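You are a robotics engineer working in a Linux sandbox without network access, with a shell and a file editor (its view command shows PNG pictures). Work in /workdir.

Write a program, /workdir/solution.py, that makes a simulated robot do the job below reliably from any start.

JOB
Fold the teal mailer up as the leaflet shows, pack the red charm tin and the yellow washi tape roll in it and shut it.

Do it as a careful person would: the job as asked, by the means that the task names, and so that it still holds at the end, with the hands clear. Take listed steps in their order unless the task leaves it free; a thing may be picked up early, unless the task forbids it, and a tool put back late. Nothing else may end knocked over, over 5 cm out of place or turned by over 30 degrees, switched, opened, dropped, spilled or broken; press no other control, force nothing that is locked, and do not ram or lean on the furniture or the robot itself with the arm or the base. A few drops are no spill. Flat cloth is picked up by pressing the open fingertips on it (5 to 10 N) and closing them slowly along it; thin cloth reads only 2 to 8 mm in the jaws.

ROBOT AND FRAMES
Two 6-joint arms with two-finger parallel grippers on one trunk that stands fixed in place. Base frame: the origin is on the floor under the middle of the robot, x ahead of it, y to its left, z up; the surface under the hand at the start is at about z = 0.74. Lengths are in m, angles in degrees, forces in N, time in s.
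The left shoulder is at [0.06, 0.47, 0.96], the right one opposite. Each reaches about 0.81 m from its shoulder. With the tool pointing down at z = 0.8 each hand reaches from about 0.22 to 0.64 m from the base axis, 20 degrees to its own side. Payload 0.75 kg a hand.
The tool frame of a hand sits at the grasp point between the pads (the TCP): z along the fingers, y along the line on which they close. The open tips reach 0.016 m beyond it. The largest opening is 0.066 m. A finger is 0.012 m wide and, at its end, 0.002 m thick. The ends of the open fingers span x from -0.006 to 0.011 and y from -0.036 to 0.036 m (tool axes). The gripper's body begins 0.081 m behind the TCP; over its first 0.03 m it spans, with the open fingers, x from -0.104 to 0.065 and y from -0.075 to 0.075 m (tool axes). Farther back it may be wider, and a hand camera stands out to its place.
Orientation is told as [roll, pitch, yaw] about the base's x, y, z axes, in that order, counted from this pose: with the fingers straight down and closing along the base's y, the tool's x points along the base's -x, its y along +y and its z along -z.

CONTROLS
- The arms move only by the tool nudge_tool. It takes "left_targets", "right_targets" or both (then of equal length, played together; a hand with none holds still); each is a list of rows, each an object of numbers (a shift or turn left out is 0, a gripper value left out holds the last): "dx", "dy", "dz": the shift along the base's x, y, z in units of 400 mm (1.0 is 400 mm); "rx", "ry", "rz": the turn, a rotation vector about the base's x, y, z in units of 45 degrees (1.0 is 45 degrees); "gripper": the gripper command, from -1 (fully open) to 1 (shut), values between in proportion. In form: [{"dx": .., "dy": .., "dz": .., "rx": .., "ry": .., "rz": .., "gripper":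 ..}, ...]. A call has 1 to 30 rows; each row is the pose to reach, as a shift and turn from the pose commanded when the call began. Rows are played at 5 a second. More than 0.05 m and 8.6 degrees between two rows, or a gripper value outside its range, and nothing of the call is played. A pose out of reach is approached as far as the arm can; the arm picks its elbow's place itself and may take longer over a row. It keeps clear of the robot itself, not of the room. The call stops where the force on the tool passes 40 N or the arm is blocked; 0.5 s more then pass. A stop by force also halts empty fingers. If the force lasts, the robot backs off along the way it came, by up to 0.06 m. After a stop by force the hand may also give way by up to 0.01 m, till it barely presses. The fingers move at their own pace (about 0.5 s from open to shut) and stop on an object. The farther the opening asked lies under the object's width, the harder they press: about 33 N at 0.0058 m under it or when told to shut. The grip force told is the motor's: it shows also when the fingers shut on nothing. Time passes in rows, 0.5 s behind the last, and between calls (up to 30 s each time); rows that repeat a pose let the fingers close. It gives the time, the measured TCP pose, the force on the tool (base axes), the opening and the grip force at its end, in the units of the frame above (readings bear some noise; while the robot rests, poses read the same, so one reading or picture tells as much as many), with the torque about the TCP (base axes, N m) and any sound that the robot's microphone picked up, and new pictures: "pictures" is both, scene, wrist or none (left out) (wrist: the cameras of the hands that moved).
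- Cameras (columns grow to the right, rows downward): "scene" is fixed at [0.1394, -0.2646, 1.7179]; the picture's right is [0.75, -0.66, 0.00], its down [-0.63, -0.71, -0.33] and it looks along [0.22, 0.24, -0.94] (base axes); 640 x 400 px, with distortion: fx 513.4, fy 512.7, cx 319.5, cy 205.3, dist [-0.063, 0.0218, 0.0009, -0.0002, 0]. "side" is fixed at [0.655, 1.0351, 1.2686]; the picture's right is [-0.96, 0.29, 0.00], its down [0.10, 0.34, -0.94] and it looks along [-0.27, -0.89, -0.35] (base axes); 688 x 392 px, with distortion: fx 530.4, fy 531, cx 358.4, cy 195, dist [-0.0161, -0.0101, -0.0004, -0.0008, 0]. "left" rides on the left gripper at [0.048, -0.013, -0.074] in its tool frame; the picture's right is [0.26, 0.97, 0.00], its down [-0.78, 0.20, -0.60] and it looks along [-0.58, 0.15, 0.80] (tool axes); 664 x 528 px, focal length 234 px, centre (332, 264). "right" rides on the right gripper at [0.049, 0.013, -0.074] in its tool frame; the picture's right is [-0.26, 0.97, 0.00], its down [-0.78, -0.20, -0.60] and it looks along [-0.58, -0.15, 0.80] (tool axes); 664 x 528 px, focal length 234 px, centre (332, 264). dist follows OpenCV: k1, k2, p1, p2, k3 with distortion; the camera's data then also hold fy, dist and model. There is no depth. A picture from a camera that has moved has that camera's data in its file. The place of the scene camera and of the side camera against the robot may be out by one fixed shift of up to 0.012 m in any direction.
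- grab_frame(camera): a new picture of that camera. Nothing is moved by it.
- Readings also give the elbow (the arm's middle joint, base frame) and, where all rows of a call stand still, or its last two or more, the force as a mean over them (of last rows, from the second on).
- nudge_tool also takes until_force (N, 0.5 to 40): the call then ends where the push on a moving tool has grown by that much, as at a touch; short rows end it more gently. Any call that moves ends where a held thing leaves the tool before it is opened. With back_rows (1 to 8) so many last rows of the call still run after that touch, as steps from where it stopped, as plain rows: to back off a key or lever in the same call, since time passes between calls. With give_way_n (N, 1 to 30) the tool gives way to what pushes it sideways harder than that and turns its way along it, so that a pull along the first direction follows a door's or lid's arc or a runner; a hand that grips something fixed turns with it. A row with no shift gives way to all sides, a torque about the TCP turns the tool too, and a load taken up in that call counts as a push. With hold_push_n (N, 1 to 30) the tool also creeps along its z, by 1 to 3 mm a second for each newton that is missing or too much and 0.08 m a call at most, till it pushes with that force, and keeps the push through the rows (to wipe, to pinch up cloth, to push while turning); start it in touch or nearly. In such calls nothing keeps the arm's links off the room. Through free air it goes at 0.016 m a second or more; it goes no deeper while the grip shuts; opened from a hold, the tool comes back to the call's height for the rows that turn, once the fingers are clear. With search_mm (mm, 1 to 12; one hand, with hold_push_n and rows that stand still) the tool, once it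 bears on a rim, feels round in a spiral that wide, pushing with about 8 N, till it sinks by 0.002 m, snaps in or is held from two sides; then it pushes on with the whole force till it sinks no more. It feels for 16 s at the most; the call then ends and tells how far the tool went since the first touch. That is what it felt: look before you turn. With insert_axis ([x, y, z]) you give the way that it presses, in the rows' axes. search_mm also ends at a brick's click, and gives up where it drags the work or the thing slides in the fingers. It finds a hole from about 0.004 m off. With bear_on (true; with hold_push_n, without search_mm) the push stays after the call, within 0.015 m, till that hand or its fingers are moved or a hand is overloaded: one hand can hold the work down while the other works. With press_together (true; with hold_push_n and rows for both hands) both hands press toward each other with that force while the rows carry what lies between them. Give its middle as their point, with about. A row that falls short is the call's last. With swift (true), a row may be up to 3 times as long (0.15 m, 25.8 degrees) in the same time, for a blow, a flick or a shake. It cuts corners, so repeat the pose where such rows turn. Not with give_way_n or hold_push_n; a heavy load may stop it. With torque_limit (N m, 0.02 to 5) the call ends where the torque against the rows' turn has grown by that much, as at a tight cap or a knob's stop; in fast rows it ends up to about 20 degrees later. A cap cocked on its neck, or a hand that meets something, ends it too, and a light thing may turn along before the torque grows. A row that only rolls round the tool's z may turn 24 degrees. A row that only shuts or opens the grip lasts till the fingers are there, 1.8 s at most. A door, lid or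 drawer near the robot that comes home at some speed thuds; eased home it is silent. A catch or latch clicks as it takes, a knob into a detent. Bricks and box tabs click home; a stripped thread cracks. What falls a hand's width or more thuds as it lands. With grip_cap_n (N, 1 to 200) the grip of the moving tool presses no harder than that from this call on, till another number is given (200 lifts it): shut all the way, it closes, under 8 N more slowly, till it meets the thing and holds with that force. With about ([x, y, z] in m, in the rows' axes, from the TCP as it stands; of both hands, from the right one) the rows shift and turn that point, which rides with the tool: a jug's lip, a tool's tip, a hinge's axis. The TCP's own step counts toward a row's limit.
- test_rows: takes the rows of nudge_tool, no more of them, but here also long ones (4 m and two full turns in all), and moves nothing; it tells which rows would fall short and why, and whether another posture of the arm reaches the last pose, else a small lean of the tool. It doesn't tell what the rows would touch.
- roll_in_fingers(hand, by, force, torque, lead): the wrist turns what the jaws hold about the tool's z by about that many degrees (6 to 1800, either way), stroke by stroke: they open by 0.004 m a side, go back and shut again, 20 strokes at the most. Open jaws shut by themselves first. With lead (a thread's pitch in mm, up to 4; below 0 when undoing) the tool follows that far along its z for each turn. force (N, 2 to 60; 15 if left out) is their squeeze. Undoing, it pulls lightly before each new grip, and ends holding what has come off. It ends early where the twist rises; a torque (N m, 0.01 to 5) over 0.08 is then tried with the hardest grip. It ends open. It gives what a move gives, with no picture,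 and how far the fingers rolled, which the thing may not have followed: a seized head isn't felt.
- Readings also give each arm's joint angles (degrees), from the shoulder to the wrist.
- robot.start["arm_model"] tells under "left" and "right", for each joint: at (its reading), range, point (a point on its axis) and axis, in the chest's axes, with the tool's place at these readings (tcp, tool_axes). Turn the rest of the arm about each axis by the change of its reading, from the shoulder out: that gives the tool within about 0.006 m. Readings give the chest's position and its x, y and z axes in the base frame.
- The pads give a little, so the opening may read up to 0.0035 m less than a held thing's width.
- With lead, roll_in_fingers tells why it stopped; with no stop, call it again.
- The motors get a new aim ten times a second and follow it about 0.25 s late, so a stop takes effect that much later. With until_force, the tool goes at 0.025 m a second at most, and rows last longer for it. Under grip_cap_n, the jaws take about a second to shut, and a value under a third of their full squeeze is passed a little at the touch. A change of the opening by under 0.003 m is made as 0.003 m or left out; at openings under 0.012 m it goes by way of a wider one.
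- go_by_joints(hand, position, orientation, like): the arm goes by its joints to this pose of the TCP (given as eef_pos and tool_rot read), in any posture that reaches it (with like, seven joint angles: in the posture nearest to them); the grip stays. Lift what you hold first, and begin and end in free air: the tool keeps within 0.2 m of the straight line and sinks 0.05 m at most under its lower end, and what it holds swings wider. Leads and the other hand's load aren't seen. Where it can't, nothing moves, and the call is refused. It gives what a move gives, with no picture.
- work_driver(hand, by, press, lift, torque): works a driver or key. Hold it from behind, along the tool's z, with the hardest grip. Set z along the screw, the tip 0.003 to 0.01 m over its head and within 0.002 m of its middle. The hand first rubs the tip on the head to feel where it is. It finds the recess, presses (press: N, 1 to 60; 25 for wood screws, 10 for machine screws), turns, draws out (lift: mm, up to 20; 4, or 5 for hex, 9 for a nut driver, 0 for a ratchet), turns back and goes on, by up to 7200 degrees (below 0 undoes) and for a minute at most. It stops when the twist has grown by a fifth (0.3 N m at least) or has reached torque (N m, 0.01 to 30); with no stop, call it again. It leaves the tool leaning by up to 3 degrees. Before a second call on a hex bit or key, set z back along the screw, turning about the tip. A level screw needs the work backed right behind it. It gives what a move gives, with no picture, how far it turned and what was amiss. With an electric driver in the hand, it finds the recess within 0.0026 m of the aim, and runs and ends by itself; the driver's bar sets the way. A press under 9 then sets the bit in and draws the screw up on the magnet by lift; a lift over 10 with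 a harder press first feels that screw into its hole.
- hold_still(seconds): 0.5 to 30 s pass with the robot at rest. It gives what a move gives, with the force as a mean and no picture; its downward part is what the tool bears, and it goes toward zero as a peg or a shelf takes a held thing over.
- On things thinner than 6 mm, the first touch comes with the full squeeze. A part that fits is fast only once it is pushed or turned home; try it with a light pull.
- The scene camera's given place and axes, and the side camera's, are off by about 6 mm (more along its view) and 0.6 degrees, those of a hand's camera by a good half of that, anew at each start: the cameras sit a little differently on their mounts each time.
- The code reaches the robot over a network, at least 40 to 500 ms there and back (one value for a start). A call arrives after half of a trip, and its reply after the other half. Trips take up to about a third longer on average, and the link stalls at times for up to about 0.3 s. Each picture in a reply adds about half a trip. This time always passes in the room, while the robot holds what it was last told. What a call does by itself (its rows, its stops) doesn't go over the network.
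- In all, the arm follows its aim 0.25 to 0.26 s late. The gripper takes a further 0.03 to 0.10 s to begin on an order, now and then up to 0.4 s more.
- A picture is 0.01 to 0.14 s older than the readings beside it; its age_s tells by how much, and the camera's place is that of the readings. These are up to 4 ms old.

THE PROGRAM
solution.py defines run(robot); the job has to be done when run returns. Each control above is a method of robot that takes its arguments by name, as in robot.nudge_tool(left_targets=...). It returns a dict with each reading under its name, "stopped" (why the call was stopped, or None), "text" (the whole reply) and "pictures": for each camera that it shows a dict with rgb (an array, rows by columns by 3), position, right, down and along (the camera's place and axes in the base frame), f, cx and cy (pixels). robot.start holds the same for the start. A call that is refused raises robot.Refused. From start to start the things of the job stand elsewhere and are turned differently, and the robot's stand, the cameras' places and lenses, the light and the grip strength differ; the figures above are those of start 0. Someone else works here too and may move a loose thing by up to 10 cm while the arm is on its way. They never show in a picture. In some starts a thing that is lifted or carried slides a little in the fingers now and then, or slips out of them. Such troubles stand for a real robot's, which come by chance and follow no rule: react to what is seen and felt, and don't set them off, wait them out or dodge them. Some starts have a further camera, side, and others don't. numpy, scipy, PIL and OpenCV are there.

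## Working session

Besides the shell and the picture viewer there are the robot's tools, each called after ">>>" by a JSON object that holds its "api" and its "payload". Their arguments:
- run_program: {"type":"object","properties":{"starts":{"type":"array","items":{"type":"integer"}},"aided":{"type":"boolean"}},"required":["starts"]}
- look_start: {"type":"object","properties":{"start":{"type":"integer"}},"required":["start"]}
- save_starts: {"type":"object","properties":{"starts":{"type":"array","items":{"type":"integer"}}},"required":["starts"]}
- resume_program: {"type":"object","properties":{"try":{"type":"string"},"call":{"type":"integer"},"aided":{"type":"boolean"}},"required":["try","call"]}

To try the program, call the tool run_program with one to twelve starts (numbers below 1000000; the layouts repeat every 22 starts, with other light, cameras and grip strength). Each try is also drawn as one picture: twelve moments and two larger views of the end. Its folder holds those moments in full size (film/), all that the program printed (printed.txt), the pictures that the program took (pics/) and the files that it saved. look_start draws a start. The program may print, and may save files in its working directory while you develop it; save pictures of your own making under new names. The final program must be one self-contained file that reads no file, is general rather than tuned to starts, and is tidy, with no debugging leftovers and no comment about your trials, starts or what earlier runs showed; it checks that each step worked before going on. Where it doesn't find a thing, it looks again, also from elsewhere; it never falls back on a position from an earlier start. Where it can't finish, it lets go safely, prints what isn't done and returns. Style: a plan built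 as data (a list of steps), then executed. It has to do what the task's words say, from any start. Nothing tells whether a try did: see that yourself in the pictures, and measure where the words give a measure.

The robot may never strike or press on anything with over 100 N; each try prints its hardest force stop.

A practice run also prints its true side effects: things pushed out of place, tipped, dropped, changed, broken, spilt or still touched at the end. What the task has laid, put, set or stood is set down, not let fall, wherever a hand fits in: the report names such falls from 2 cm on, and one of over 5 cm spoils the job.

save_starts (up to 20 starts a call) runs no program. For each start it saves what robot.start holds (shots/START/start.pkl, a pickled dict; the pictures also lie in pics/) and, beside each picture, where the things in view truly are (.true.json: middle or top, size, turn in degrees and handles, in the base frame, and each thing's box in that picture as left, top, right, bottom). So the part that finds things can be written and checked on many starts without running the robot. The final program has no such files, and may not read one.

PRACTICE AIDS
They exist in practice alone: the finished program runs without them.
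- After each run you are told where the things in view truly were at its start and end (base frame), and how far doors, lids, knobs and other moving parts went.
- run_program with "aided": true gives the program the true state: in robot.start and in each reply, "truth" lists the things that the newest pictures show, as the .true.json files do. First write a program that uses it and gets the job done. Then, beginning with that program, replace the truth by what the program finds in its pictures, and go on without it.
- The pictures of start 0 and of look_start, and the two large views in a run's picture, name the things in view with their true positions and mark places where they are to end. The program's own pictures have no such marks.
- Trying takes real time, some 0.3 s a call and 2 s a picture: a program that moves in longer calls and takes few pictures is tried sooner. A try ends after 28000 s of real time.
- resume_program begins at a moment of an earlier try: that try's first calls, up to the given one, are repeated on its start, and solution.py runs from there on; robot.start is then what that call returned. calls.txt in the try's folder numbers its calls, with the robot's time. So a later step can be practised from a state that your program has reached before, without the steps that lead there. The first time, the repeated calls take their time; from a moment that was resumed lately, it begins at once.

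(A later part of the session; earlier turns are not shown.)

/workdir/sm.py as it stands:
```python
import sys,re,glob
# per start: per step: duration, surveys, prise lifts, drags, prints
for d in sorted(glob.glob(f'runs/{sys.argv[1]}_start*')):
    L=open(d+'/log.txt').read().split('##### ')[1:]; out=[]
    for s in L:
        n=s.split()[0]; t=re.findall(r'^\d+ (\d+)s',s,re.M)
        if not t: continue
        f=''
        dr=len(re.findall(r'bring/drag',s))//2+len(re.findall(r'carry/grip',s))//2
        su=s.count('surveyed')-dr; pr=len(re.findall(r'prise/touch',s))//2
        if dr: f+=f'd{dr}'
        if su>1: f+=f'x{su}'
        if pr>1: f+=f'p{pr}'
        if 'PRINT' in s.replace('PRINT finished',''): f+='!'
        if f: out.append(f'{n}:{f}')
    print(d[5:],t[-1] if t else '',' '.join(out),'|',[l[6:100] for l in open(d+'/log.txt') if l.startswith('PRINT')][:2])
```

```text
truly, parts that move: teal mailer right outer wall turns from 90 (shut) to 0 (open) degrees: -0 at the start, -0.1 to 90.5 on the way, 89.5 at the end; teal mailer right wall top turns from 90 (shut) to 0 (open) degrees: 0 at the start, -0.6 to 99.3 on the way, 93.2 at the end; teal mailer right inner wall turns from 90 (shut) to 0 (open) degrees: 0 at the start, 0 to 109.9 on the way, 86.1 at the end; teal mailer right front ear turns from 90 (shut) to 0 (open) degrees: -0 at the start, -20.7 to 164.1 on the way, 89.5 at the end; teal mailer right back ear turns from 90 (shut) to 0 (open) degrees: 0 at the start, -24 to 146.9 on the way, 89.5 at the end; teal mailer front wall turns from 90 (shut) to 0 (open) degrees: 0 at the start, 0 to 143.8 on the way, 89.7 at the end; teal mailer left lid wing turns from 90 (shut) to 0 (open) degrees: 0 at the start, 0 to 162.2 on the way, 94.8 at the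 end; teal mailer left back ear turns from 90 (shut) to 0 (open) degrees: 0 at the start, -21.3 to 141.4 on the way, 89.5 at the end
shut the lid: the mailer is not seen where it should be
shut the lid: stopped in row 7 (left hand): the force on the tool passed its limit at 40 N (the readings are from after the stop); the commanded pose is now the measured one
shut the lid: stopped in row 7 (left hand): the force on the tool passed its limit at 40 N (the readings are from after the stop); the commanded pose is now the measured one
Not done: shut the lid

start 1: the program ran to its end; ended at 913 s after 497 calls; force stops 0; side effects: none; picture: runs/066_start1/film.png
truly, at the start (base frame, m): teal mailer middle [0.331, -0.11, 0.741], turned -109.0 degrees; red charm tin middle [0.384, -0.396, 0.749], turned -102.0 degrees; teal mailer inside top [0.334, -0.112, 0.743], turned -109.0 degrees; yellow washi tape roll middle [0.359, 0.201, 0.748], turned -106.0 degrees; teal mailer left front ear middle [0.286, 0.021, 0.741], turned to -0.0 degrees (shut 90.0, open 0.0); teal mailer right back ear middle [0.375, -0.242, 0.741], turned to 0.0 degrees (shut 90.0, open 0.0); teal mailer left outer wall middle [0.369, 0.001, 0.741], turned to -0.0 degrees (shut 90.0, open 0.0); teal mailer left wall top middle [0.38, 0.032, 0.741], turned to 0.0 degrees (shut 90.0, open 0.0); teal mailer right wall top middle [0.282, -0.253, 0.741], turned to 0.0 degrees (shut 90.0, open 0.0); teal mailer right outer wall middle [0.292, -0.222, 0.741], turned to -0.0 degrees (shut 90.0, open 0.0); teal mailer right lid wing middle [0.461, -0.259, 0.741], turned to 0.0 degrees (shut 90.0, open 0.0); teal mailer right inner wall middle [0.271, -0.283, 0.741], turned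 to 0.0 degrees (shut 90.0, open 0.0); teal mailer front wall middle [0.25, -0.082, 0.741], turned to 0.0 degrees (shut 90.0, open 0.0); teal mailer left inner wall middle [0.39, 0.063, 0.741], turned to 0.0 degrees (shut 90.0, open 0.0); teal mailer back wall middle [0.412, -0.138, 0.741], turned to -0.0 degrees (shut 90.0, open 0.0); teal mailer left back ear middle [0.446, -0.034, 0.741], turned to 0.0 degrees (shut 90.0, open 0.0)
truly, at the end (base frame, m): teal mailer middle [0.341, -0.006, 0.741], turned -89.0 degrees; red charm tin middle [0.344, -0.024, 0.752], turned 1.0 degrees; teal mailer inside top [0.345, -0.006, 0.743], turned -89.0 degrees; yellow washi tape roll middle [0.342, 0.038, 0.751], turned -101.0 degrees; teal mailer right wall top middle [0.343, -0.091, 0.8], turned to 92.8 degrees (shut 90.0, open 0.0); teal mailer left wall top middle [0.339, 0.079, 0.8], turned to 91.3 degrees (shut 90.0, open 0.0); teal mailer right outer wall middle [0.343, -0.094, 0.771], turned to 89.5 degrees (shut 90.0, open 0.0); teal mailer right front ear middle [0.311, -0.092, 0.77], turned to 89.5 degrees (shut 90.0, open 0.0); teal mailer right inner wall middle [0.343, -0.087, 0.771], turned to 86.5 degrees (shut 90.0, open 0.0); teal mailer right lid wing middle [0.343, -0.082, 0.777], turned to 92.0 degrees (shut 90.0, open 0.0); teal mailer right back ear middle [0.374, -0.09, 0.769], turned to 89.5 degrees (shut 90.0, open 0.0); teal mailer left outer wall middle [0.339, 0.083, 0.771], turned to 89.5 degrees (shut 90.0, open 0.0); teal mailer left inner wall middle [0.339, 0.075, 0.771], turned to 88.0 degrees (shut 90.0, open 0.0); teal mailer left front ear middle [0.307, 0.078, 0.77], turned to 89.5 degrees (shut 90.0, open 0.0); teal mailer left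 lid wing middle [0.34, 0.07, 0.777], turned to 91.6 degrees (shut 90.0, open 0.0); teal mailer left back ear middle [0.37, 0.08, 0.769], turned to 89.5 degrees (shut 90.0, open 0.0)
truly, parts that move: teal mailer left front ear turns from 90 (shut) to 0 (open) degrees: -0 at the start, -29.8 to 160.2 on the way, 89.5 at the end; teal mailer right back ear turns from 90 (shut) to 0 (open) degrees: 0 at the start, -22.7 to 147.3 on the way, 89.5 at the end; teal mailer left outer wall turns from 90 (shut) to 0 (open) degrees: -0 at the start, -0.1 to 90.7 on the way, 89.5 at the end; teal mailer left wall top turns from 90 (shut) to 0 (open) degrees: 0 at the start, -0.5 to 98.6 on the way, 91.3 at the end; teal mailer right wall top turns from 90 (shut) to 0 (open) degrees: 0 at the start, -0.4 to 99.4 on the way, 92.8 at the end; teal mailer right outer wall turns from 90 (shut) to 0 (open) degrees: -0 at the start, -0.1 to 90.5 on the way, 89.5 at the end; teal mailer right lid wing turns from 90 (shut) to 0 (open) degrees: 0 at the start, 0 to 157.2 on the way, 92 at the end; teal mailer right inner wall turns from 90 (shut) to 0 (open) degrees: 0 at the start, 0 to 109.5 on the way, 86.5 at the end
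finished

start 2: the program ran to its end; ended at 1149 s after 563 calls; force stops 0; side effects: none; picture: runs/066_start2/film.png
truly, at the start (base frame, m): teal mailer middle [0.383, -0.106, 0.741], turned -102.0 degrees; red charm tin middle [0.483, -0.411, 0.749], turned -72.0 degrees; teal mailer inside top [0.387, -0.107, 0.743], turned -102.0 degrees; yellow washi tape roll middle [0.436, 0.234, 0.748], turned -87.0 degrees; teal mailer left front ear middle [0.323, 0.019, 0.741], turned to -0.0 degrees (shut 90.0, open 0.0); teal mailer front wall middle [0.3, -0.088, 0.741], turned to 0.0 degrees (shut 90.0, open 0.0); teal mailer right inner wall middle [0.346, -0.285, 0.741], turned to 0.0 degrees (shut 90.0, open 0.0); teal mailer left outer wall middle [0.408, 0.009, 0.741], turned to -0.0 degrees (shut 90.0, open 0.0); teal mailer left wall top middle [0.415, 0.042, 0.741], turned to 0.0 degrees (shut 90.0, open 0.0); teal mailer right wall top middle [0.352, -0.254, 0.741], turned to 0.0 degrees (shut 90.0, open 0.0); teal mailer left inner wall middle [0.421, 0.073, 0.741], turned to 0.0 degrees (shut 90.0, open 0.0); teal mailer right back ear middle [0.444, -0.231, 0.741], turned to 0.0 degrees (shut 90.0, open 0.0); teal mailer right outer wall middle [0.359, -0.222, 0.741], turned to -0.0 degrees (shut 90.0, open 0.0); teal mailer right lid wing middle [0.531, -0.238, 0.741], turned to 0.0 degrees (shut 90.0, open 0.0); teal mailer left back ear middle [0.489, -0.016, 0.741], turned to 0.0 degrees (shut 90.0, open 0.0); teal mailer right front ear middle [0.278, -0.196, 0.741], turned to -0.0 degrees (shut 90.0, open 0.0)
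truly, at the end (base frame, m): teal mailer middle [0.31, 0.174, 0.742], turned -127.0 degrees; red charm tin middle [0.29, 0.125, 0.752], turned -36.0 degrees; teal mailer inside top [0.313, 0.172, 0.743], turned -127.0 degrees; yellow washi tape roll middle [0.314, 0.167, 0.751], turned -111.0 degrees; teal mailer lid middle [0.31, 0.174, 0.803], turned to 85.9 degrees (shut 90.0, open 0.0); teal mailer left wall top middle [0.361, 0.242, 0.8], turned to 90.6 degrees (shut 90.0, open 0.0); teal mailer tuck flap middle [0.267, 0.207, 0.78], turned to 93.4 degrees (shut 90.0, open 0.0); teal mailer left lid wing middle [0.354, 0.236, 0.782], turned to 92.7 degrees (shut 90.0, open 0.0); teal mailer front wall middle [0.264, 0.209, 0.771], turned to 89.3 degrees (shut 90.0, open 0.0); teal mailer left front ear middle [0.336, 0.261, 0.77], turned to 89.5 degrees (shut 90.0, open 0.0); teal mailer left inner wall middle [0.359, 0.239, 0.771], turned to 88.7 degrees (shut 90.0, open 0.0); teal mailer left outer wall middle [0.363, 0.245, 0.771], turned to 89.5 degrees (shut 90.0, open 0.0); teal mailer left back ear middle [0.386, 0.223, 0.769], turned to 89.5 degrees (shut 90.0, open 0.0); teal mailer right wall top middle [0.258, 0.107, 0.8], turned to 94.9 degrees (shut 90.0, open 0.0); teal mailer back wall middle [0.354, 0.141, 0.771], turned to 91.1 degrees (shut 90.0, open 0.0); teal mailer right lid wing middle [0.251, 0.097, 0.813], turned to -26.1 degrees (shut 90.0, open 0.0)
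truly, parts that move: teal mailer left front ear turns from 90 (shut) to 0 (open) degrees: -0 at the start, -22.7 to 160.7 on the way, 89.5 at the end; teal mailer front wall turns from 90 (shut) to 0 (open) degrees: 0 at the start, 0 to 144.5 on the way, 89.3 at the end; teal mailer right inner wall turns from 90 (shut) to 0 (open) degrees: 0 at the start, 0 to 99.3 on the way, 84.4 at the end; teal mailer left outer wall turns from 90 (shut) to 0 (open) degrees: -0 at the start, -0.1 to 91.6 on the way, 89.5 at the end; teal mailer left wall top turns from 90 (shut) to 0 (open) degrees: 0 at the start, -0.6 to 96.8 on the way, 90.6 at the end; teal mailer right wall top turns from 90 (shut) to 0 (open) degrees: 0 at the start, -0.5 to 98.3 on the way, 94.9 at the end; teal mailer left inner wall turns from 90 (shut) to 0 (open) degrees: 0 at the start, 0 to 110.3 on the way, 88.7 at the end; teal mailer right back ear turns from 90 (shut) to 0 (open) degrees: 0 at the start, -24.3 to 147.7 on the way, 89.5 at the end
shut the lid: the right arm did not take up its posture
shut the lid: the right arm did not take up its posture
finished

start 4: the program ran to its end; ended at 944 s after 528 calls; force stops 0; side effects: none; picture: runs/066_start4/film.png
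truly, at the start (base frame, m): teal mailer middle [0.344, 0.051, 0.741], turned -91.0 degrees; red charm tin middle [0.48, -0.298, 0.749], turned -87.0 degrees; teal mailer inside top [0.348, 0.051, 0.743], turned -91.0 degrees; yellow washi tape roll middle [0.433, 0.339, 0.748], turned -84.0 degrees; teal mailer right inner wall middle [0.342, -0.132, 0.741], turned to 0.0 degrees (shut 90.0, open 0.0); teal mailer right wall top middle [0.342, -0.1, 0.741], turned to 0.0 degrees (shut 90.0, open 0.0); teal mailer right outer wall middle [0.343, -0.067, 0.741], turned to -0.0 degrees (shut 90.0, open 0.0); teal mailer right front ear middle [0.258, -0.058, 0.741], turned to -0.0 degrees (shut 90.0, open 0.0); teal mailer right back ear middle [0.427, -0.06, 0.741], turned to 0.0 degrees (shut 90.0, open 0.0); teal mailer left inner wall middle [0.346, 0.234, 0.741], turned to 0.0 degrees (shut 90.0, open 0.0); teal mailer left wall top middle [0.345, 0.202, 0.741], turned to 0.0 degrees (shut 90.0, open 0.0); teal mailer left outer wall middle [0.345, 0.169, 0.741], turned to -0.0 degrees (shut 90.0, open 0.0); teal mailer left back ear middle [0.43, 0.16, 0.741], turned to 0.0 degrees (shut 90.0, open 0.0); teal mailer left front ear middle [0.26, 0.162, 0.741], turned to -0.0 degrees (shut 90.0, open 0.0); teal mailer front wall middle [0.258, 0.052, 0.741], turned to 0.0 degrees (shut 90.0, open 0.0); teal mailer right lid wing middle [0.514, -0.049, 0.741], turned to 0.0 degrees (shut 90.0, open 0.0)
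truly, at the end (base frame, m): teal mailer middle [0.339, -0.008, 0.741], turned -90.0 degrees; red charm tin middle [0.342, -0.036, 0.752], turned 0.0 degrees; teal mailer inside top [0.343, -0.008, 0.743], turned -90.0 degrees; yellow washi tape roll middle [0.339, 0.037, 0.751], turned -84.0 degrees; teal mailer right wall top middle [0.338, -0.093, 0.8], turned to 92.8 degrees (shut 90.0, open 0.0); teal mailer left wall top middle [0.34, 0.077, 0.801], turned to 90.4 degrees (shut 90.0, open 0.0); teal mailer right outer wall middle [0.338, -0.097, 0.771], turned to 89.5 degrees (shut 90.0, open 0.0); teal mailer right inner wall middle [0.338, -0.09, 0.771], turned to 86.5 degrees (shut 90.0, open 0.0); teal mailer right back ear middle [0.369, -0.094, 0.769], turned to 89.5 degrees (shut 90.0, open 0.0); teal mailer right front ear middle [0.307, -0.093, 0.77], turned to 89.5 degrees (shut 90.0, open 0.0); teal mailer right lid wing middle [0.339, -0.083, 0.777], turned to 94.9 degrees (shut 90.0, open 0.0); teal mailer left outer wall middle [0.34, 0.08, 0.771], turned to 89.5 degrees (shut 90.0, open 0.0); teal mailer left inner wall middle [0.34, 0.073, 0.771], turned to 88.9 degrees (shut 90.0, open 0.0); teal mailer left front ear middle [0.308, 0.077, 0.77], turned to 89.5 degrees (shut 90.0, open 0.0); teal mailer left back ear middle [0.371, 0.077, 0.769], turned to 89.5 degrees (shut 90.0, open 0.0); teal mailer left lid wing middle [0.34, 0.068, 0.777], turned to 93.3 degrees (shut 90.0, open 0.0)
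truly, parts that move: teal mailer right inner wall turns from 90 (shut) to 0 (open) degrees: 0 at the start, 0 to 106.3 on the way, 86.5 at the end; teal mailer right wall top turns from 90 (shut) to 0 (open) degrees: 0 at the start, -0.5 to 99.6 on the way, 92.8 at the end; teal mailer right outer wall turns from 90 (shut) to 0 (open) degrees: -0 at the start, -0.1 to 90.5 on the way, 89.5 at the end; teal mailer right front ear turns from 90 (shut) to 0 (open) degrees: -0 at the start, -27.9 to 159.8 on the way, 89.5 at the end; teal mailer right back ear turns from 90 (shut) to 0 (open) degrees: 0 at the start, -22.2 to 147.4 on the way, 89.5 at the end; teal mailer left inner wall turns from 90 (shut) to 0 (open) degrees: 0 at the start, -0.1 to 110.5 on the way, 88.9 at the end; teal mailer left wall top turns from 90 (shut) to 0 (open) degrees: 0 at the start, -0.6 to 98.2 on the way, 90.4 at the end; teal mailer left outer wall turns from 90 (shut) to 0 (open) degrees: -0 at the start, -0.1 to 90.7 on the way, 89.5 at the end
finished

start 6: the program ran to its end; ended at 901 s after 482 calls; force stops 0; side effects: none; picture: runs/066_start6/film.png
truly, at the start (base frame, m): teal mailer middle [0.287, 0.017, 0.741], turned -77.0 degrees; red charm tin middle [0.33, -0.334, 0.749], turned -71.0 degrees; teal mailer inside top [0.291, 0.018, 0.743], turned -77.0 degrees; yellow washi tape roll middle [0.386, 0.318, 0.748], turned -104.0 degrees; teal mailer left back ear middle [0.345, 0.143, 0.741], turned to 0.0 degrees (shut 90.0, open 0.0); teal mailer left outer wall middle [0.261, 0.132, 0.741], turned to -0.0 degrees (shut 90.0, open 0.0); teal mailer left wall top middle [0.253, 0.164, 0.741], turned to 0.0 degrees (shut 90.0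, open 0.0); teal mailer right inner wall middle [0.328, -0.162, 0.741], turned to 0.0 degrees (shut 90.0, open 0.0); teal mailer right wall top middle [0.321, -0.13, 0.741], turned to 0.0 degrees (shut 90.0, open 0.0); teal mailer right outer wall middle [0.313, -0.098, 0.741], turned to -0.0 degrees (shut 90.0, open 0.0); teal mailer left inner wall middle [0.246, 0.195, 0.741], turned to 0.0 degrees (shut 90.0, open 0.0); teal mailer back wall middle [0.371, 0.036, 0.741], turned to -0.0 degrees (shut 90.0, open 0.0); teal mailer left lid wing middle [0.432, 0.151, 0.741], turned to 0.0 degrees (shut 90.0, open 0.0); teal mailer right front ear middle [0.229, -0.109, 0.741], turned to -0.0 degrees (shut 90.0, open 0.0); teal mailer right back ear middle [0.394, -0.072, 0.741], turned to 0.0 degrees (shut 90.0, open 0.0); teal mailer lid middle [0.453, 0.055, 0.741], turned to -0.0 degrees (shut 90.0, open 0.0)
truly, at the end (base frame, m): teal mailer middle [0.35, -0.002, 0.741], turned -87.0 degrees; red charm tin middle [0.352, -0.028, 0.752], turned 3.0 degrees; teal mailer inside top [0.354, -0.002, 0.743], turned -87.0 degrees; yellow washi tape roll middle [0.349, 0.041, 0.751], turned -101.0 degrees; teal mailer right wall top middle [0.354, -0.087, 0.8], turned to 92.9 degrees (shut 90.0, open 0.0); teal mailer left wall top middle [0.346, 0.083, 0.8], turned to 90.9 degrees (shut 90.0, open 0.0); teal mailer right outer wall middle [0.354, -0.091, 0.771], turned to 89.5 degrees (shut 90.0, open 0.0); teal mailer right front ear middle [0.322, -0.089, 0.77], turned to 89.5 degrees (shut 90.0, open 0.0); teal mailer right inner wall middle [0.354, -0.083, 0.771], turned to 86.4 degrees (shut 90.0, open 0.0); teal mailer left outer wall middle [0.346, 0.086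, 0.771], turned to 89.5 degrees (shut 90.0, open 0.0); teal mailer right lid wing middle [0.354, -0.079, 0.776], turned to 90.8 degrees (shut 90.0, open 0.0); teal mailer right back ear middle [0.385, -0.086, 0.769], turned to 89.5 degrees (shut 90.0, open 0.0); teal mailer left inner wall middle [0.346, 0.079, 0.771], turned to 88.4 degrees (shut 90.0, open 0.0); teal mailer left back ear middle [0.377, 0.084, 0.769], turned to 89.5 degrees (shut 90.0, open 0.0); teal mailer left lid wing middle [0.347, 0.074, 0.777], turned to 92.6 degrees (shut 90.0, open 0.0); teal mailer left front ear middle [0.314, 0.081, 0.77], turned to 89.5 degrees (shut 90.0, open 0.0)
truly, parts that move: teal mailer left back ear turns from 90 (shut) to 0 (open) degrees: 0 at the start, -23.1 to 146.4 on the way, 89.5 at the end; teal mailer left outer wall turns from 90 (shut) to 0 (open) degrees: -0 at the start, -0.1 to 90.6 on the way, 89.5 at the end; teal mailer left wall top turns from 90 (shut) to 0 (open) degrees: 0 at the start, -0.6 to 98.9 on the way, 90.9 at the end; teal mailer right inner wall turns from 90 (shut) to 0 (open) degrees: 0 at the start, 0 to 107 on the way, 86.4 at the end; teal mailer right wall top turns from 90 (shut) to 0 (open) degrees: 0 at the start, -0.5 to 99.3 on the way, 92.9 at the end; teal mailer right outer wall turns from 90 (shut) to 0 (open) degrees: -0 at the start, -0.1 to 90.5 on the way, 89.5 at the end; teal mailer left inner wall turns from 90 (shut) to 0 (open) degrees: 0 at the start, -0.1 to 112.2 on the way, 88.4 at the end; teal mailer back wall turns from 90 (shut) to 0 (open) degrees: -0 at the start, -0 to 146.1 on the way, 91.3 at the end
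finished

start 8: the program ran to its end; ended at 943 s after 522 calls; force stops 0; side effects: none; picture: runs/066_start8/film.png
truly, at the start (base frame, m): teal mailer middle [0.37, 0.025, 0.741], turned -124.0 degrees; red charm tin middle [0.499, -0.333, 0.749], turned -75.0 degrees; teal mailer inside top [0.373, 0.023, 0.743], turned -124.0 degrees; yellow washi tape roll middle [0.47, 0.308, 0.748], turned -102.0 degrees; teal mailer left front ear middle [0.36, 0.163, 0.741], turned to -0.0 degrees (shut 90.0, open 0.0); teal mailer front wall middle [0.299, 0.072, 0.741], turned to 0.0 degrees (shut 90.0, open 0.0); teal mailer left outer wall middle [0.435, 0.123, 0.741], turned to -0.0 degrees (shut 90.0, open 0.0); teal mailer left wall top middle [0.453, 0.151, 0.741], turned to 0.0 degrees (shut 90.0, open 0.0); teal mailer right wall top middle [0.287, -0.101, 0.741], turned to 0.0 degrees (shut 90.0, open 0.0); teal mailer left inner wall middle [0.471, 0.178, 0.741], turned to 0.0 degrees (shut 90.0, open 0.0); teal mailer right inner wall middle [0.269, -0.128, 0.741], turned to 0.0 degrees (shut 90.0, open 0.0); teal mailer right back ear middle [0.38, -0.113, 0.741], turned to 0.0 degrees (shut 90.0, open 0.0); teal mailer right outer wall middle [0.305, -0.074, 0.741], turned to -0.0 degrees (shut 90.0, open 0.0); teal mailer right front ear middle [0.239, -0.02, 0.741], turned to -0.0 degrees (shut 90.0, open 0.0); teal mailer left back ear middle [0.501, 0.07, 0.741], turned to 0.0 degrees (shut 90.0, open 0.0); teal mailer back wall middle [0.442, -0.023, 0.741], turned to -0.0 degrees (shut 90.0, open 0.0)
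truly, at the end (base frame, m): teal mailer middle [0.335, -0.004, 0.741], turned -89.0 degrees; red charm tin middle [0.337, -0.031, 0.752], turned 2.0 degrees; teal mailer inside top [0.339, -0.004, 0.743], turned -89.0 degrees; yellow washi tape roll middle [0.336, 0.036, 0.751], turned -101.0 degrees; teal mailer right wall top middle [0.337, -0.09, 0.8], turned to 93.4 degrees (shut 90.0, open 0.0); teal mailer left wall top middle [0.333, 0.081, 0.8], turned to 91.3 degrees (shut 90.0, open 0.0); teal mailer right outer wall middle [0.337, -0.093, 0.771], turned to 89.5 degrees (shut 90.0, open 0.0); teal mailer right front ear middle [0.305, -0.09, 0.77], turned to 89.5 degrees (shut 90.0, open 0.0); teal mailer right inner wall middle [0.337, -0.086, 0.771], turned to 85.8 degrees (shut 90.0, open 0.0); teal mailer right lid wing middle [0.337, -0.081, 0.776], turned to 91.2 degrees (shut 90.0, open 0.0); teal mailer left outer wall middle [0.333, 0.084, 0.771], turned to 89.5 degrees (shut 90.0, open 0.0); teal mailer right back ear middle [0.368, -0.089, 0.769], turned to 89.5 degrees (shut 90.0, open 0.0); teal mailer left inner wall middle [0.333, 0.077, 0.771], turned to 88.0 degrees (shut 90.0, open 0.0); teal mailer left back ear middle [0.364, 0.081, 0.769], turned to 89.5 degrees (shut 90.0, open 0.0); teal mailer left lid wing middle [0.334, 0.073, 0.777], turned to 89.5 degrees (shut 90.0, open 0.0); teal mailer left front ear middle [0.301, 0.08, 0.77], turned to 89.5 degrees (shut 90.0, open 0.0)
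truly, parts that move: teal mailer left front ear turns from 90 (shut) to 0 (open) degrees: -0 at the start, -21.7 to 157.9 on the way, 89.5 at the end; teal mailer front wall turns from 90 (shut) to 0 (open) degrees: 0 at the start, 0 to 143.6 on the way, 89.4 at the end; teal mailer left outer wall turns from 90 (shut) to 0 (open) degrees: -0 at the start, -0 to 91.4 on the way, 89.5 at the end; teal mailer left wall top turns from 90 (shut) to 0 (open) degrees: 0 at the start, -0.5 to 94.3 on the way, 91.3 at the end; teal mailer right wall top turns from 90 (shut) to 0 (open) degrees: 0 at the start, -0.5 to 99.2 on the way, 93.4 at the end; teal mailer left inner wall turns from 90 (shut) to 0 (open) degrees: 0 at the start, 0 to 113.5 on the way, 88 at the end; teal mailer right inner wall turns from 90 (shut) to 0 (open) degrees: 0 at the start, 0 to 105.5 on the way, 85.8 at the end; teal mailer right back ear turns from 90 (shut) to 0 (open) degrees: 0 at the start, -23.8 to 147.3 on the way, 89.5 at the end
finished

start 9: the program ran to its end; ended at 602 s after 344 calls; force stops 0; side effects: none; picture: runs/066_start9/film.png
truly, at the start (base frame, m): teal mailer middle [0.344, -0.039, 0.741], turned -98.0 degrees; red charm tin middle [0.428, -0.336, 0.749], turned -58.0 degrees; teal mailer inside top [0.348, -0.04, 0.743], turned -98.0 degrees; yellow washi tape roll middle [0.489, 0.257, 0.748], turned -97.0 degrees; teal mailer right inner wall middle [0.317, -0.221, 0.741], turned to 0.0 degrees (shut 90.0, open 0.0); teal mailer right wall top middle [0.322, -0.189, 0.741], turned to 0.0 degrees (shut 90.0, open 0.0); teal mailer right outer wall middle [0.327, -0.156, 0.741], turned to -0.0 degrees (shut 90.0, open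 0.0); teal mailer right back ear middle [0.412, -0.16, 0.741], turned to 0.0 degrees (shut 90.0, open 0.0); teal mailer left wall top middle [0.365, 0.11, 0.741], turned to 0.0 degrees (shut 90.0, open 0.0); teal mailer left inner wall middle [0.37, 0.142, 0.741], turned to 0.0 degrees (shut 90.0, open 0.0); teal mailer left outer wall middle [0.361, 0.077, 0.741], turned to -0.0 degrees (shut 90.0, open 0.0); teal mailer left front ear middle [0.276, 0.082, 0.741], turned to -0.0 degrees (shut 90.0, open 0.0); teal mailer right lid wing middle [0.499, -0.161, 0.741], turned to 0.0 degrees (shut 90.0, open 0.0); teal mailer right front ear middle [0.244, -0.136, 0.741], turned to -0.0 degrees (shut 90.0, open 0.0); teal mailer left back ear middle [0.443, 0.057, 0.741], turned to 0.0 degrees (shut 90.0, open 0.0); teal mailer back wall middle [0.429, -0.052, 0.741], turned to -0.0 degrees (shut 90.0, open 0.0)
truly, at the end (base frame, m): teal mailer middle [0.421, 0.006, 0.742], turned -88.0 degrees; red charm tin middle [0.428, -0.336, 0.749], turned -58.0 degrees; teal mailer inside top [0.425, 0.006, 0.743], turned -88.0 degrees; yellow washi tape roll middle [0.37, 0.356, 0.748], turned -93.0 degrees; teal mailer left inner wall middle [0.415, 0.189, 0.742], turned to 0.4 degrees (shut 90.0, open 0.0); teal mailer right inner wall middle [0.426, -0.177, 0.742], turned to 0.3 degrees (shut 90.0, open 0.0); teal mailer left wall top middle [0.416, 0.157, 0.742], turned to -0.4 degrees (shut 90.0, open 0.0); teal mailer left lid wing middle [0.503, 0.107, 0.853], turned to 0.0 degrees (shut 90.0, open 0.0); teal mailer right wall top middle [0.425, -0.145, 0.742], turned to -0.2 degrees (shut 90.0, open 0.0); teal mailer left outer wall middle [0.417, 0.124, 0.742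], turned to 0.0 degrees (shut 90.0, open 0.0); teal mailer right lid wing middle [0.509, -0.09, 0.853], turned to 0.6 degrees (shut 90.0, open 0.0); teal mailer left back ear middle [0.484, 0.118, 0.768], turned to -8.6 degrees (shut 90.0, open 0.0); teal mailer right outer wall middle [0.424, -0.112, 0.742], turned to 0.0 degrees (shut 90.0, open 0.0); teal mailer right back ear middle [0.487, -0.102, 0.769], turned to 0.8 degrees (shut 90.0, open 0.0); teal mailer left front ear middle [0.332, 0.113, 0.742], turned to 0.4 degrees (shut 90.0, open 0.0); teal mailer right front ear middle [0.339, -0.107, 0.742], turned to 0.6 degrees (shut 90.0, open 0.0)
truly, parts that move: teal mailer right inner wall turns from 90 (shut) to 0 (open) degrees: 0 at the start, 0 to 1 on the way, 0.3 at the end; teal mailer right wall top turns from 90 (shut) to 0 (open) degrees: 0 at the start, -0.5 to 1.3 on the way, -0.2 at the end; teal mailer right outer wall turns from 90 (shut) to 0 (open) degrees: -0 at the start, -0 to 2.1 on the way, 0 at the end; teal mailer right back ear turns from 90 (shut) to 0 (open) degrees: 0 at the start, -23.8 to 42.6 on the way, 0.8 at the end; teal mailer left wall top turns from 90 (shut) to 0 (open) degrees: 0 at the start, -0.6 to 0 on the way, -0.4 at the end; teal mailer left inner wall turns from 90 (shut) to 0 (open) degrees: 0 at the start, 0 to 0.7 on the way, 0.4 at the end; teal mailer left outer wall turns from 90 (shut) to 0 (open) degrees: -0 at the start, -0.1 to 0.2 on the way, 0 at the end; teal mailer left front ear turns from 90 (shut) to 0 (open) degrees: -0 at the start, -0 to 0.5 on the way, 0.4 at the end
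raise the front wall: the front would not come off the table
raise the front wall: the front would not come off the table
raise the front wall: the front would not come off the table
raise the front wall: the front would not come off the table
Not done: raise the front wall

start 11: the program ran to its end; ended at 863 s after 497 calls; force stops 0; side effects: none; picture: runs/066_start11/film.png
truly, at the start (base frame, m): teal mailer middle [0.306, -0.002, 0.741], turned -63.0 degrees; red charm tin middle [0.401, -0.335, 0.749], turned -73.0 degrees; teal mailer inside top [0.31, 0.0, 0.743], turned -63.0 degrees; yellow washi tape roll middle [0.399, 0.307, 0.748], turned -106.0 degrees; teal mailer right outer wall middle [0.36, -0.107, 0.741], turned to -0.0 degrees (shut 90.0, open 0.0); teal mailer right front ear middle [0.281, -0.138, 0.741], turned to -0.0 degrees (shut 90.0, open 0.0); teal mailer right wall top middle [0.375, -0.136, 0.741], turned to 0.0 degrees (shut 90.0, open 0.0); teal mailer right inner wall middle [0.39, -0.165, 0.741], turned to 0.0 degrees (shut 90.0, open 0.0); teal mailer front wall middle [0.23, -0.041, 0.741], turned to 0.0 degrees (shut 90.0, open 0.0); teal mailer right back ear middle [0.432, -0.061, 0.741], turned to 0.0 degrees (shut 90.0, open 0.0); teal mailer back wall middle [0.383, 0.037, 0.741], turned to -0.0 degrees (shut 90.0, open 0.0); teal mailer left back ear middle [0.332, 0.134, 0.741], turned to 0.0 degrees (shut 90.0, open 0.0); teal mailer left outer wall middle [0.253, 0.103, 0.741], turned to -0.0 degrees (shut 90.0, open 0.0); teal mailer left wall top middle [0.238, 0.132, 0.741], turned to 0.0 degrees (shut 90.0, open 0.0); teal mailer left inner wall middle [0.223, 0.161, 0.741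], turned to 0.0 degrees (shut 90.0, open 0.0); teal mailer left lid wing middle [0.414, 0.164, 0.741], turned to 0.0 degrees (shut 90.0, open 0.0)
truly, at the end (base frame, m): teal mailer middle [0.333, -0.003, 0.741], turned -90.0 degrees; red charm tin middle [0.335, -0.028, 0.752], turned 1.0 degrees; teal mailer inside top [0.337, -0.003, 0.743], turned -90.0 degrees; yellow washi tape roll middle [0.334, 0.041, 0.751], turned -102.0 degrees; teal mailer right wall top middle [0.334, -0.088, 0.8], turned to 93.2 degrees (shut 90.0, open 0.0); teal mailer left wall top middle [0.332, 0.082, 0.8], turned to 90.6 degrees (shut 90.0, open 0.0); teal mailer right outer wall middle [0.334, -0.092, 0.771], turned to 89.5 degrees (shut 90.0, open 0.0); teal mailer left outer wall middle [0.332, 0.085, 0.771], turned to 89.5 degrees (shut 90.0, open 0.0); teal mailer right front ear middle [0.302, -0.089, 0.77], turned to 89.5 degrees (shut 90.0, open 0.0); teal mailer right inner wall middle [0.334, -0.085, 0.771], turned to 86.1 degrees (shut 90.0, open 0.0); teal mailer right lid wing middle [0.334, -0.078, 0.777], turned to 94.8 degrees (shut 90.0, open 0.0); teal mailer left inner wall middle [0.332, 0.078, 0.771], turned to 88.7 degrees (shut 90.0, open 0.0); teal mailer right back ear middle [0.365, -0.088, 0.769], turned to 89.5 degrees (shut 90.0, open 0.0); teal mailer left front ear middle [0.3, 0.082, 0.77], turned to 89.5 degrees (shut 90.0, open 0.0); teal mailer left lid wing middle [0.333, 0.073, 0.777], turned to 91.8 degrees (shut 90.0, open 0.0); teal mailer left back ear middle [0.363, 0.082, 0.769], turned to 89.5 degrees (shut 90.0, open 0.0)
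truly, parts that move: teal mailer right outer wall turns from 90 (shut) to 0 (open) degrees: -0 at the start, -0.1 to 90.5 on the way, 89.5 at the end; teal mailer right front ear turns from 90 (shut) to 0 (open) degrees: -0 at the start, -35.6 to 163.6 on the way, 89.5 at the end; teal mailer right wall top turns from 90 (shut) to 0 (open) degrees: 0 at the start, -0.6 to 99.5 on the way, 93.2 at the end; teal mailer right inner wall turns from 90 (shut) to 0 (open) degrees: 0 at the start, 0 to 106.1 on the way, 86.1 at the end; teal mailer front wall turns from 90 (shut) to 0 (open) degrees: 0 at the start, 0 to 148.6 on the way, 89.4 at the end; teal mailer right back ear turns from 90 (shut) to 0 (open) degrees: 0 at the start, -24 to 150.4 on the way, 89.5 at the end; teal mailer back wall turns from 90 (shut) to 0 (open) degrees: -0 at the start, -0 to 145.7 on the way, 90.9 at the end; teal mailer left back ear turns from 90 (shut) to 0 (open) degrees: 0 at the start, -21.9 to 152.4 on the way, 89.5 at the end
finished
```

```bash
cd /workdir; ls; wc -l src/*; python3 sm.py 066
```

```text
an4.py
an5.py
an6.py
an7.py
an8.py
an9.py
build.py
cfg.py
dev.py
dry.py
dry2.py
dv.py
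e30.py
e31.py
e32.py
e33.py
e34.py
e35.py
e36.py
e37.py
e38.py
e39.py
ed.py
ev.py
geo.py
hand.py
kin.py
kinlib.py
lg.sh
lib4.py
model.py
mont.py
old
opt.py
p_.py
pics
res.py
resume.txt
runs
shots
sl.py
sm.py
smoke.py
solution.py
src
src_063
src_064
st.sh
start0
steps.py
t.py
util.py
v
vis0.py
x1.py
  264 src/1_model.py
  324 src/2_sight.py
  224 src/3_motion.py
  567 src/4_steps.py
   77 src/5_plan.py
 1456 total
066_start0 982 4:d1 6:d1 11:d1 12:d1 | ['finished\n']
066_start1 912 4:d3p2 6:d1 12:d1 | ['finished\n']
066_start11 862 4:d1 6:d1 11:d1 12:d1 | ['finished\n']
066_start16 1187 4:d4 6:d1 12:d1 15:x2 17:d2x4! | ['shut the lid: the mailer is not seen where it should be\n', 'shut the lid: stopped in row 7 (left hand): the force on the tool passed its limit at 40 N (th']
066_start2 1147 4:d3 6:d1 11:d1 12:d1 17:d1x3! | ['shut the lid: the right arm did not take up its posture\n', 'shut the lid: the right arm did not take up its posture\n']
066_start3 1009 4:d1 6:d1 11:d1 12:d1 | ['finished\n']
066_start4 944 4:d1 6:d1 11:d1 12:d1 16:x2 | ['finished\n']
066_start6 900 4:d1 6:d1 11:d1 12:d1 | ['finished\n']
066_start8 943 4:d3 6:d1p2 12:d1 | ['finished\n']
066_start9 601 4:d3 6:d1x4p16! | ['raise the front wall: the front would not come off the table\n', 'raise the front wall: the front would not come off the table\n']
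```

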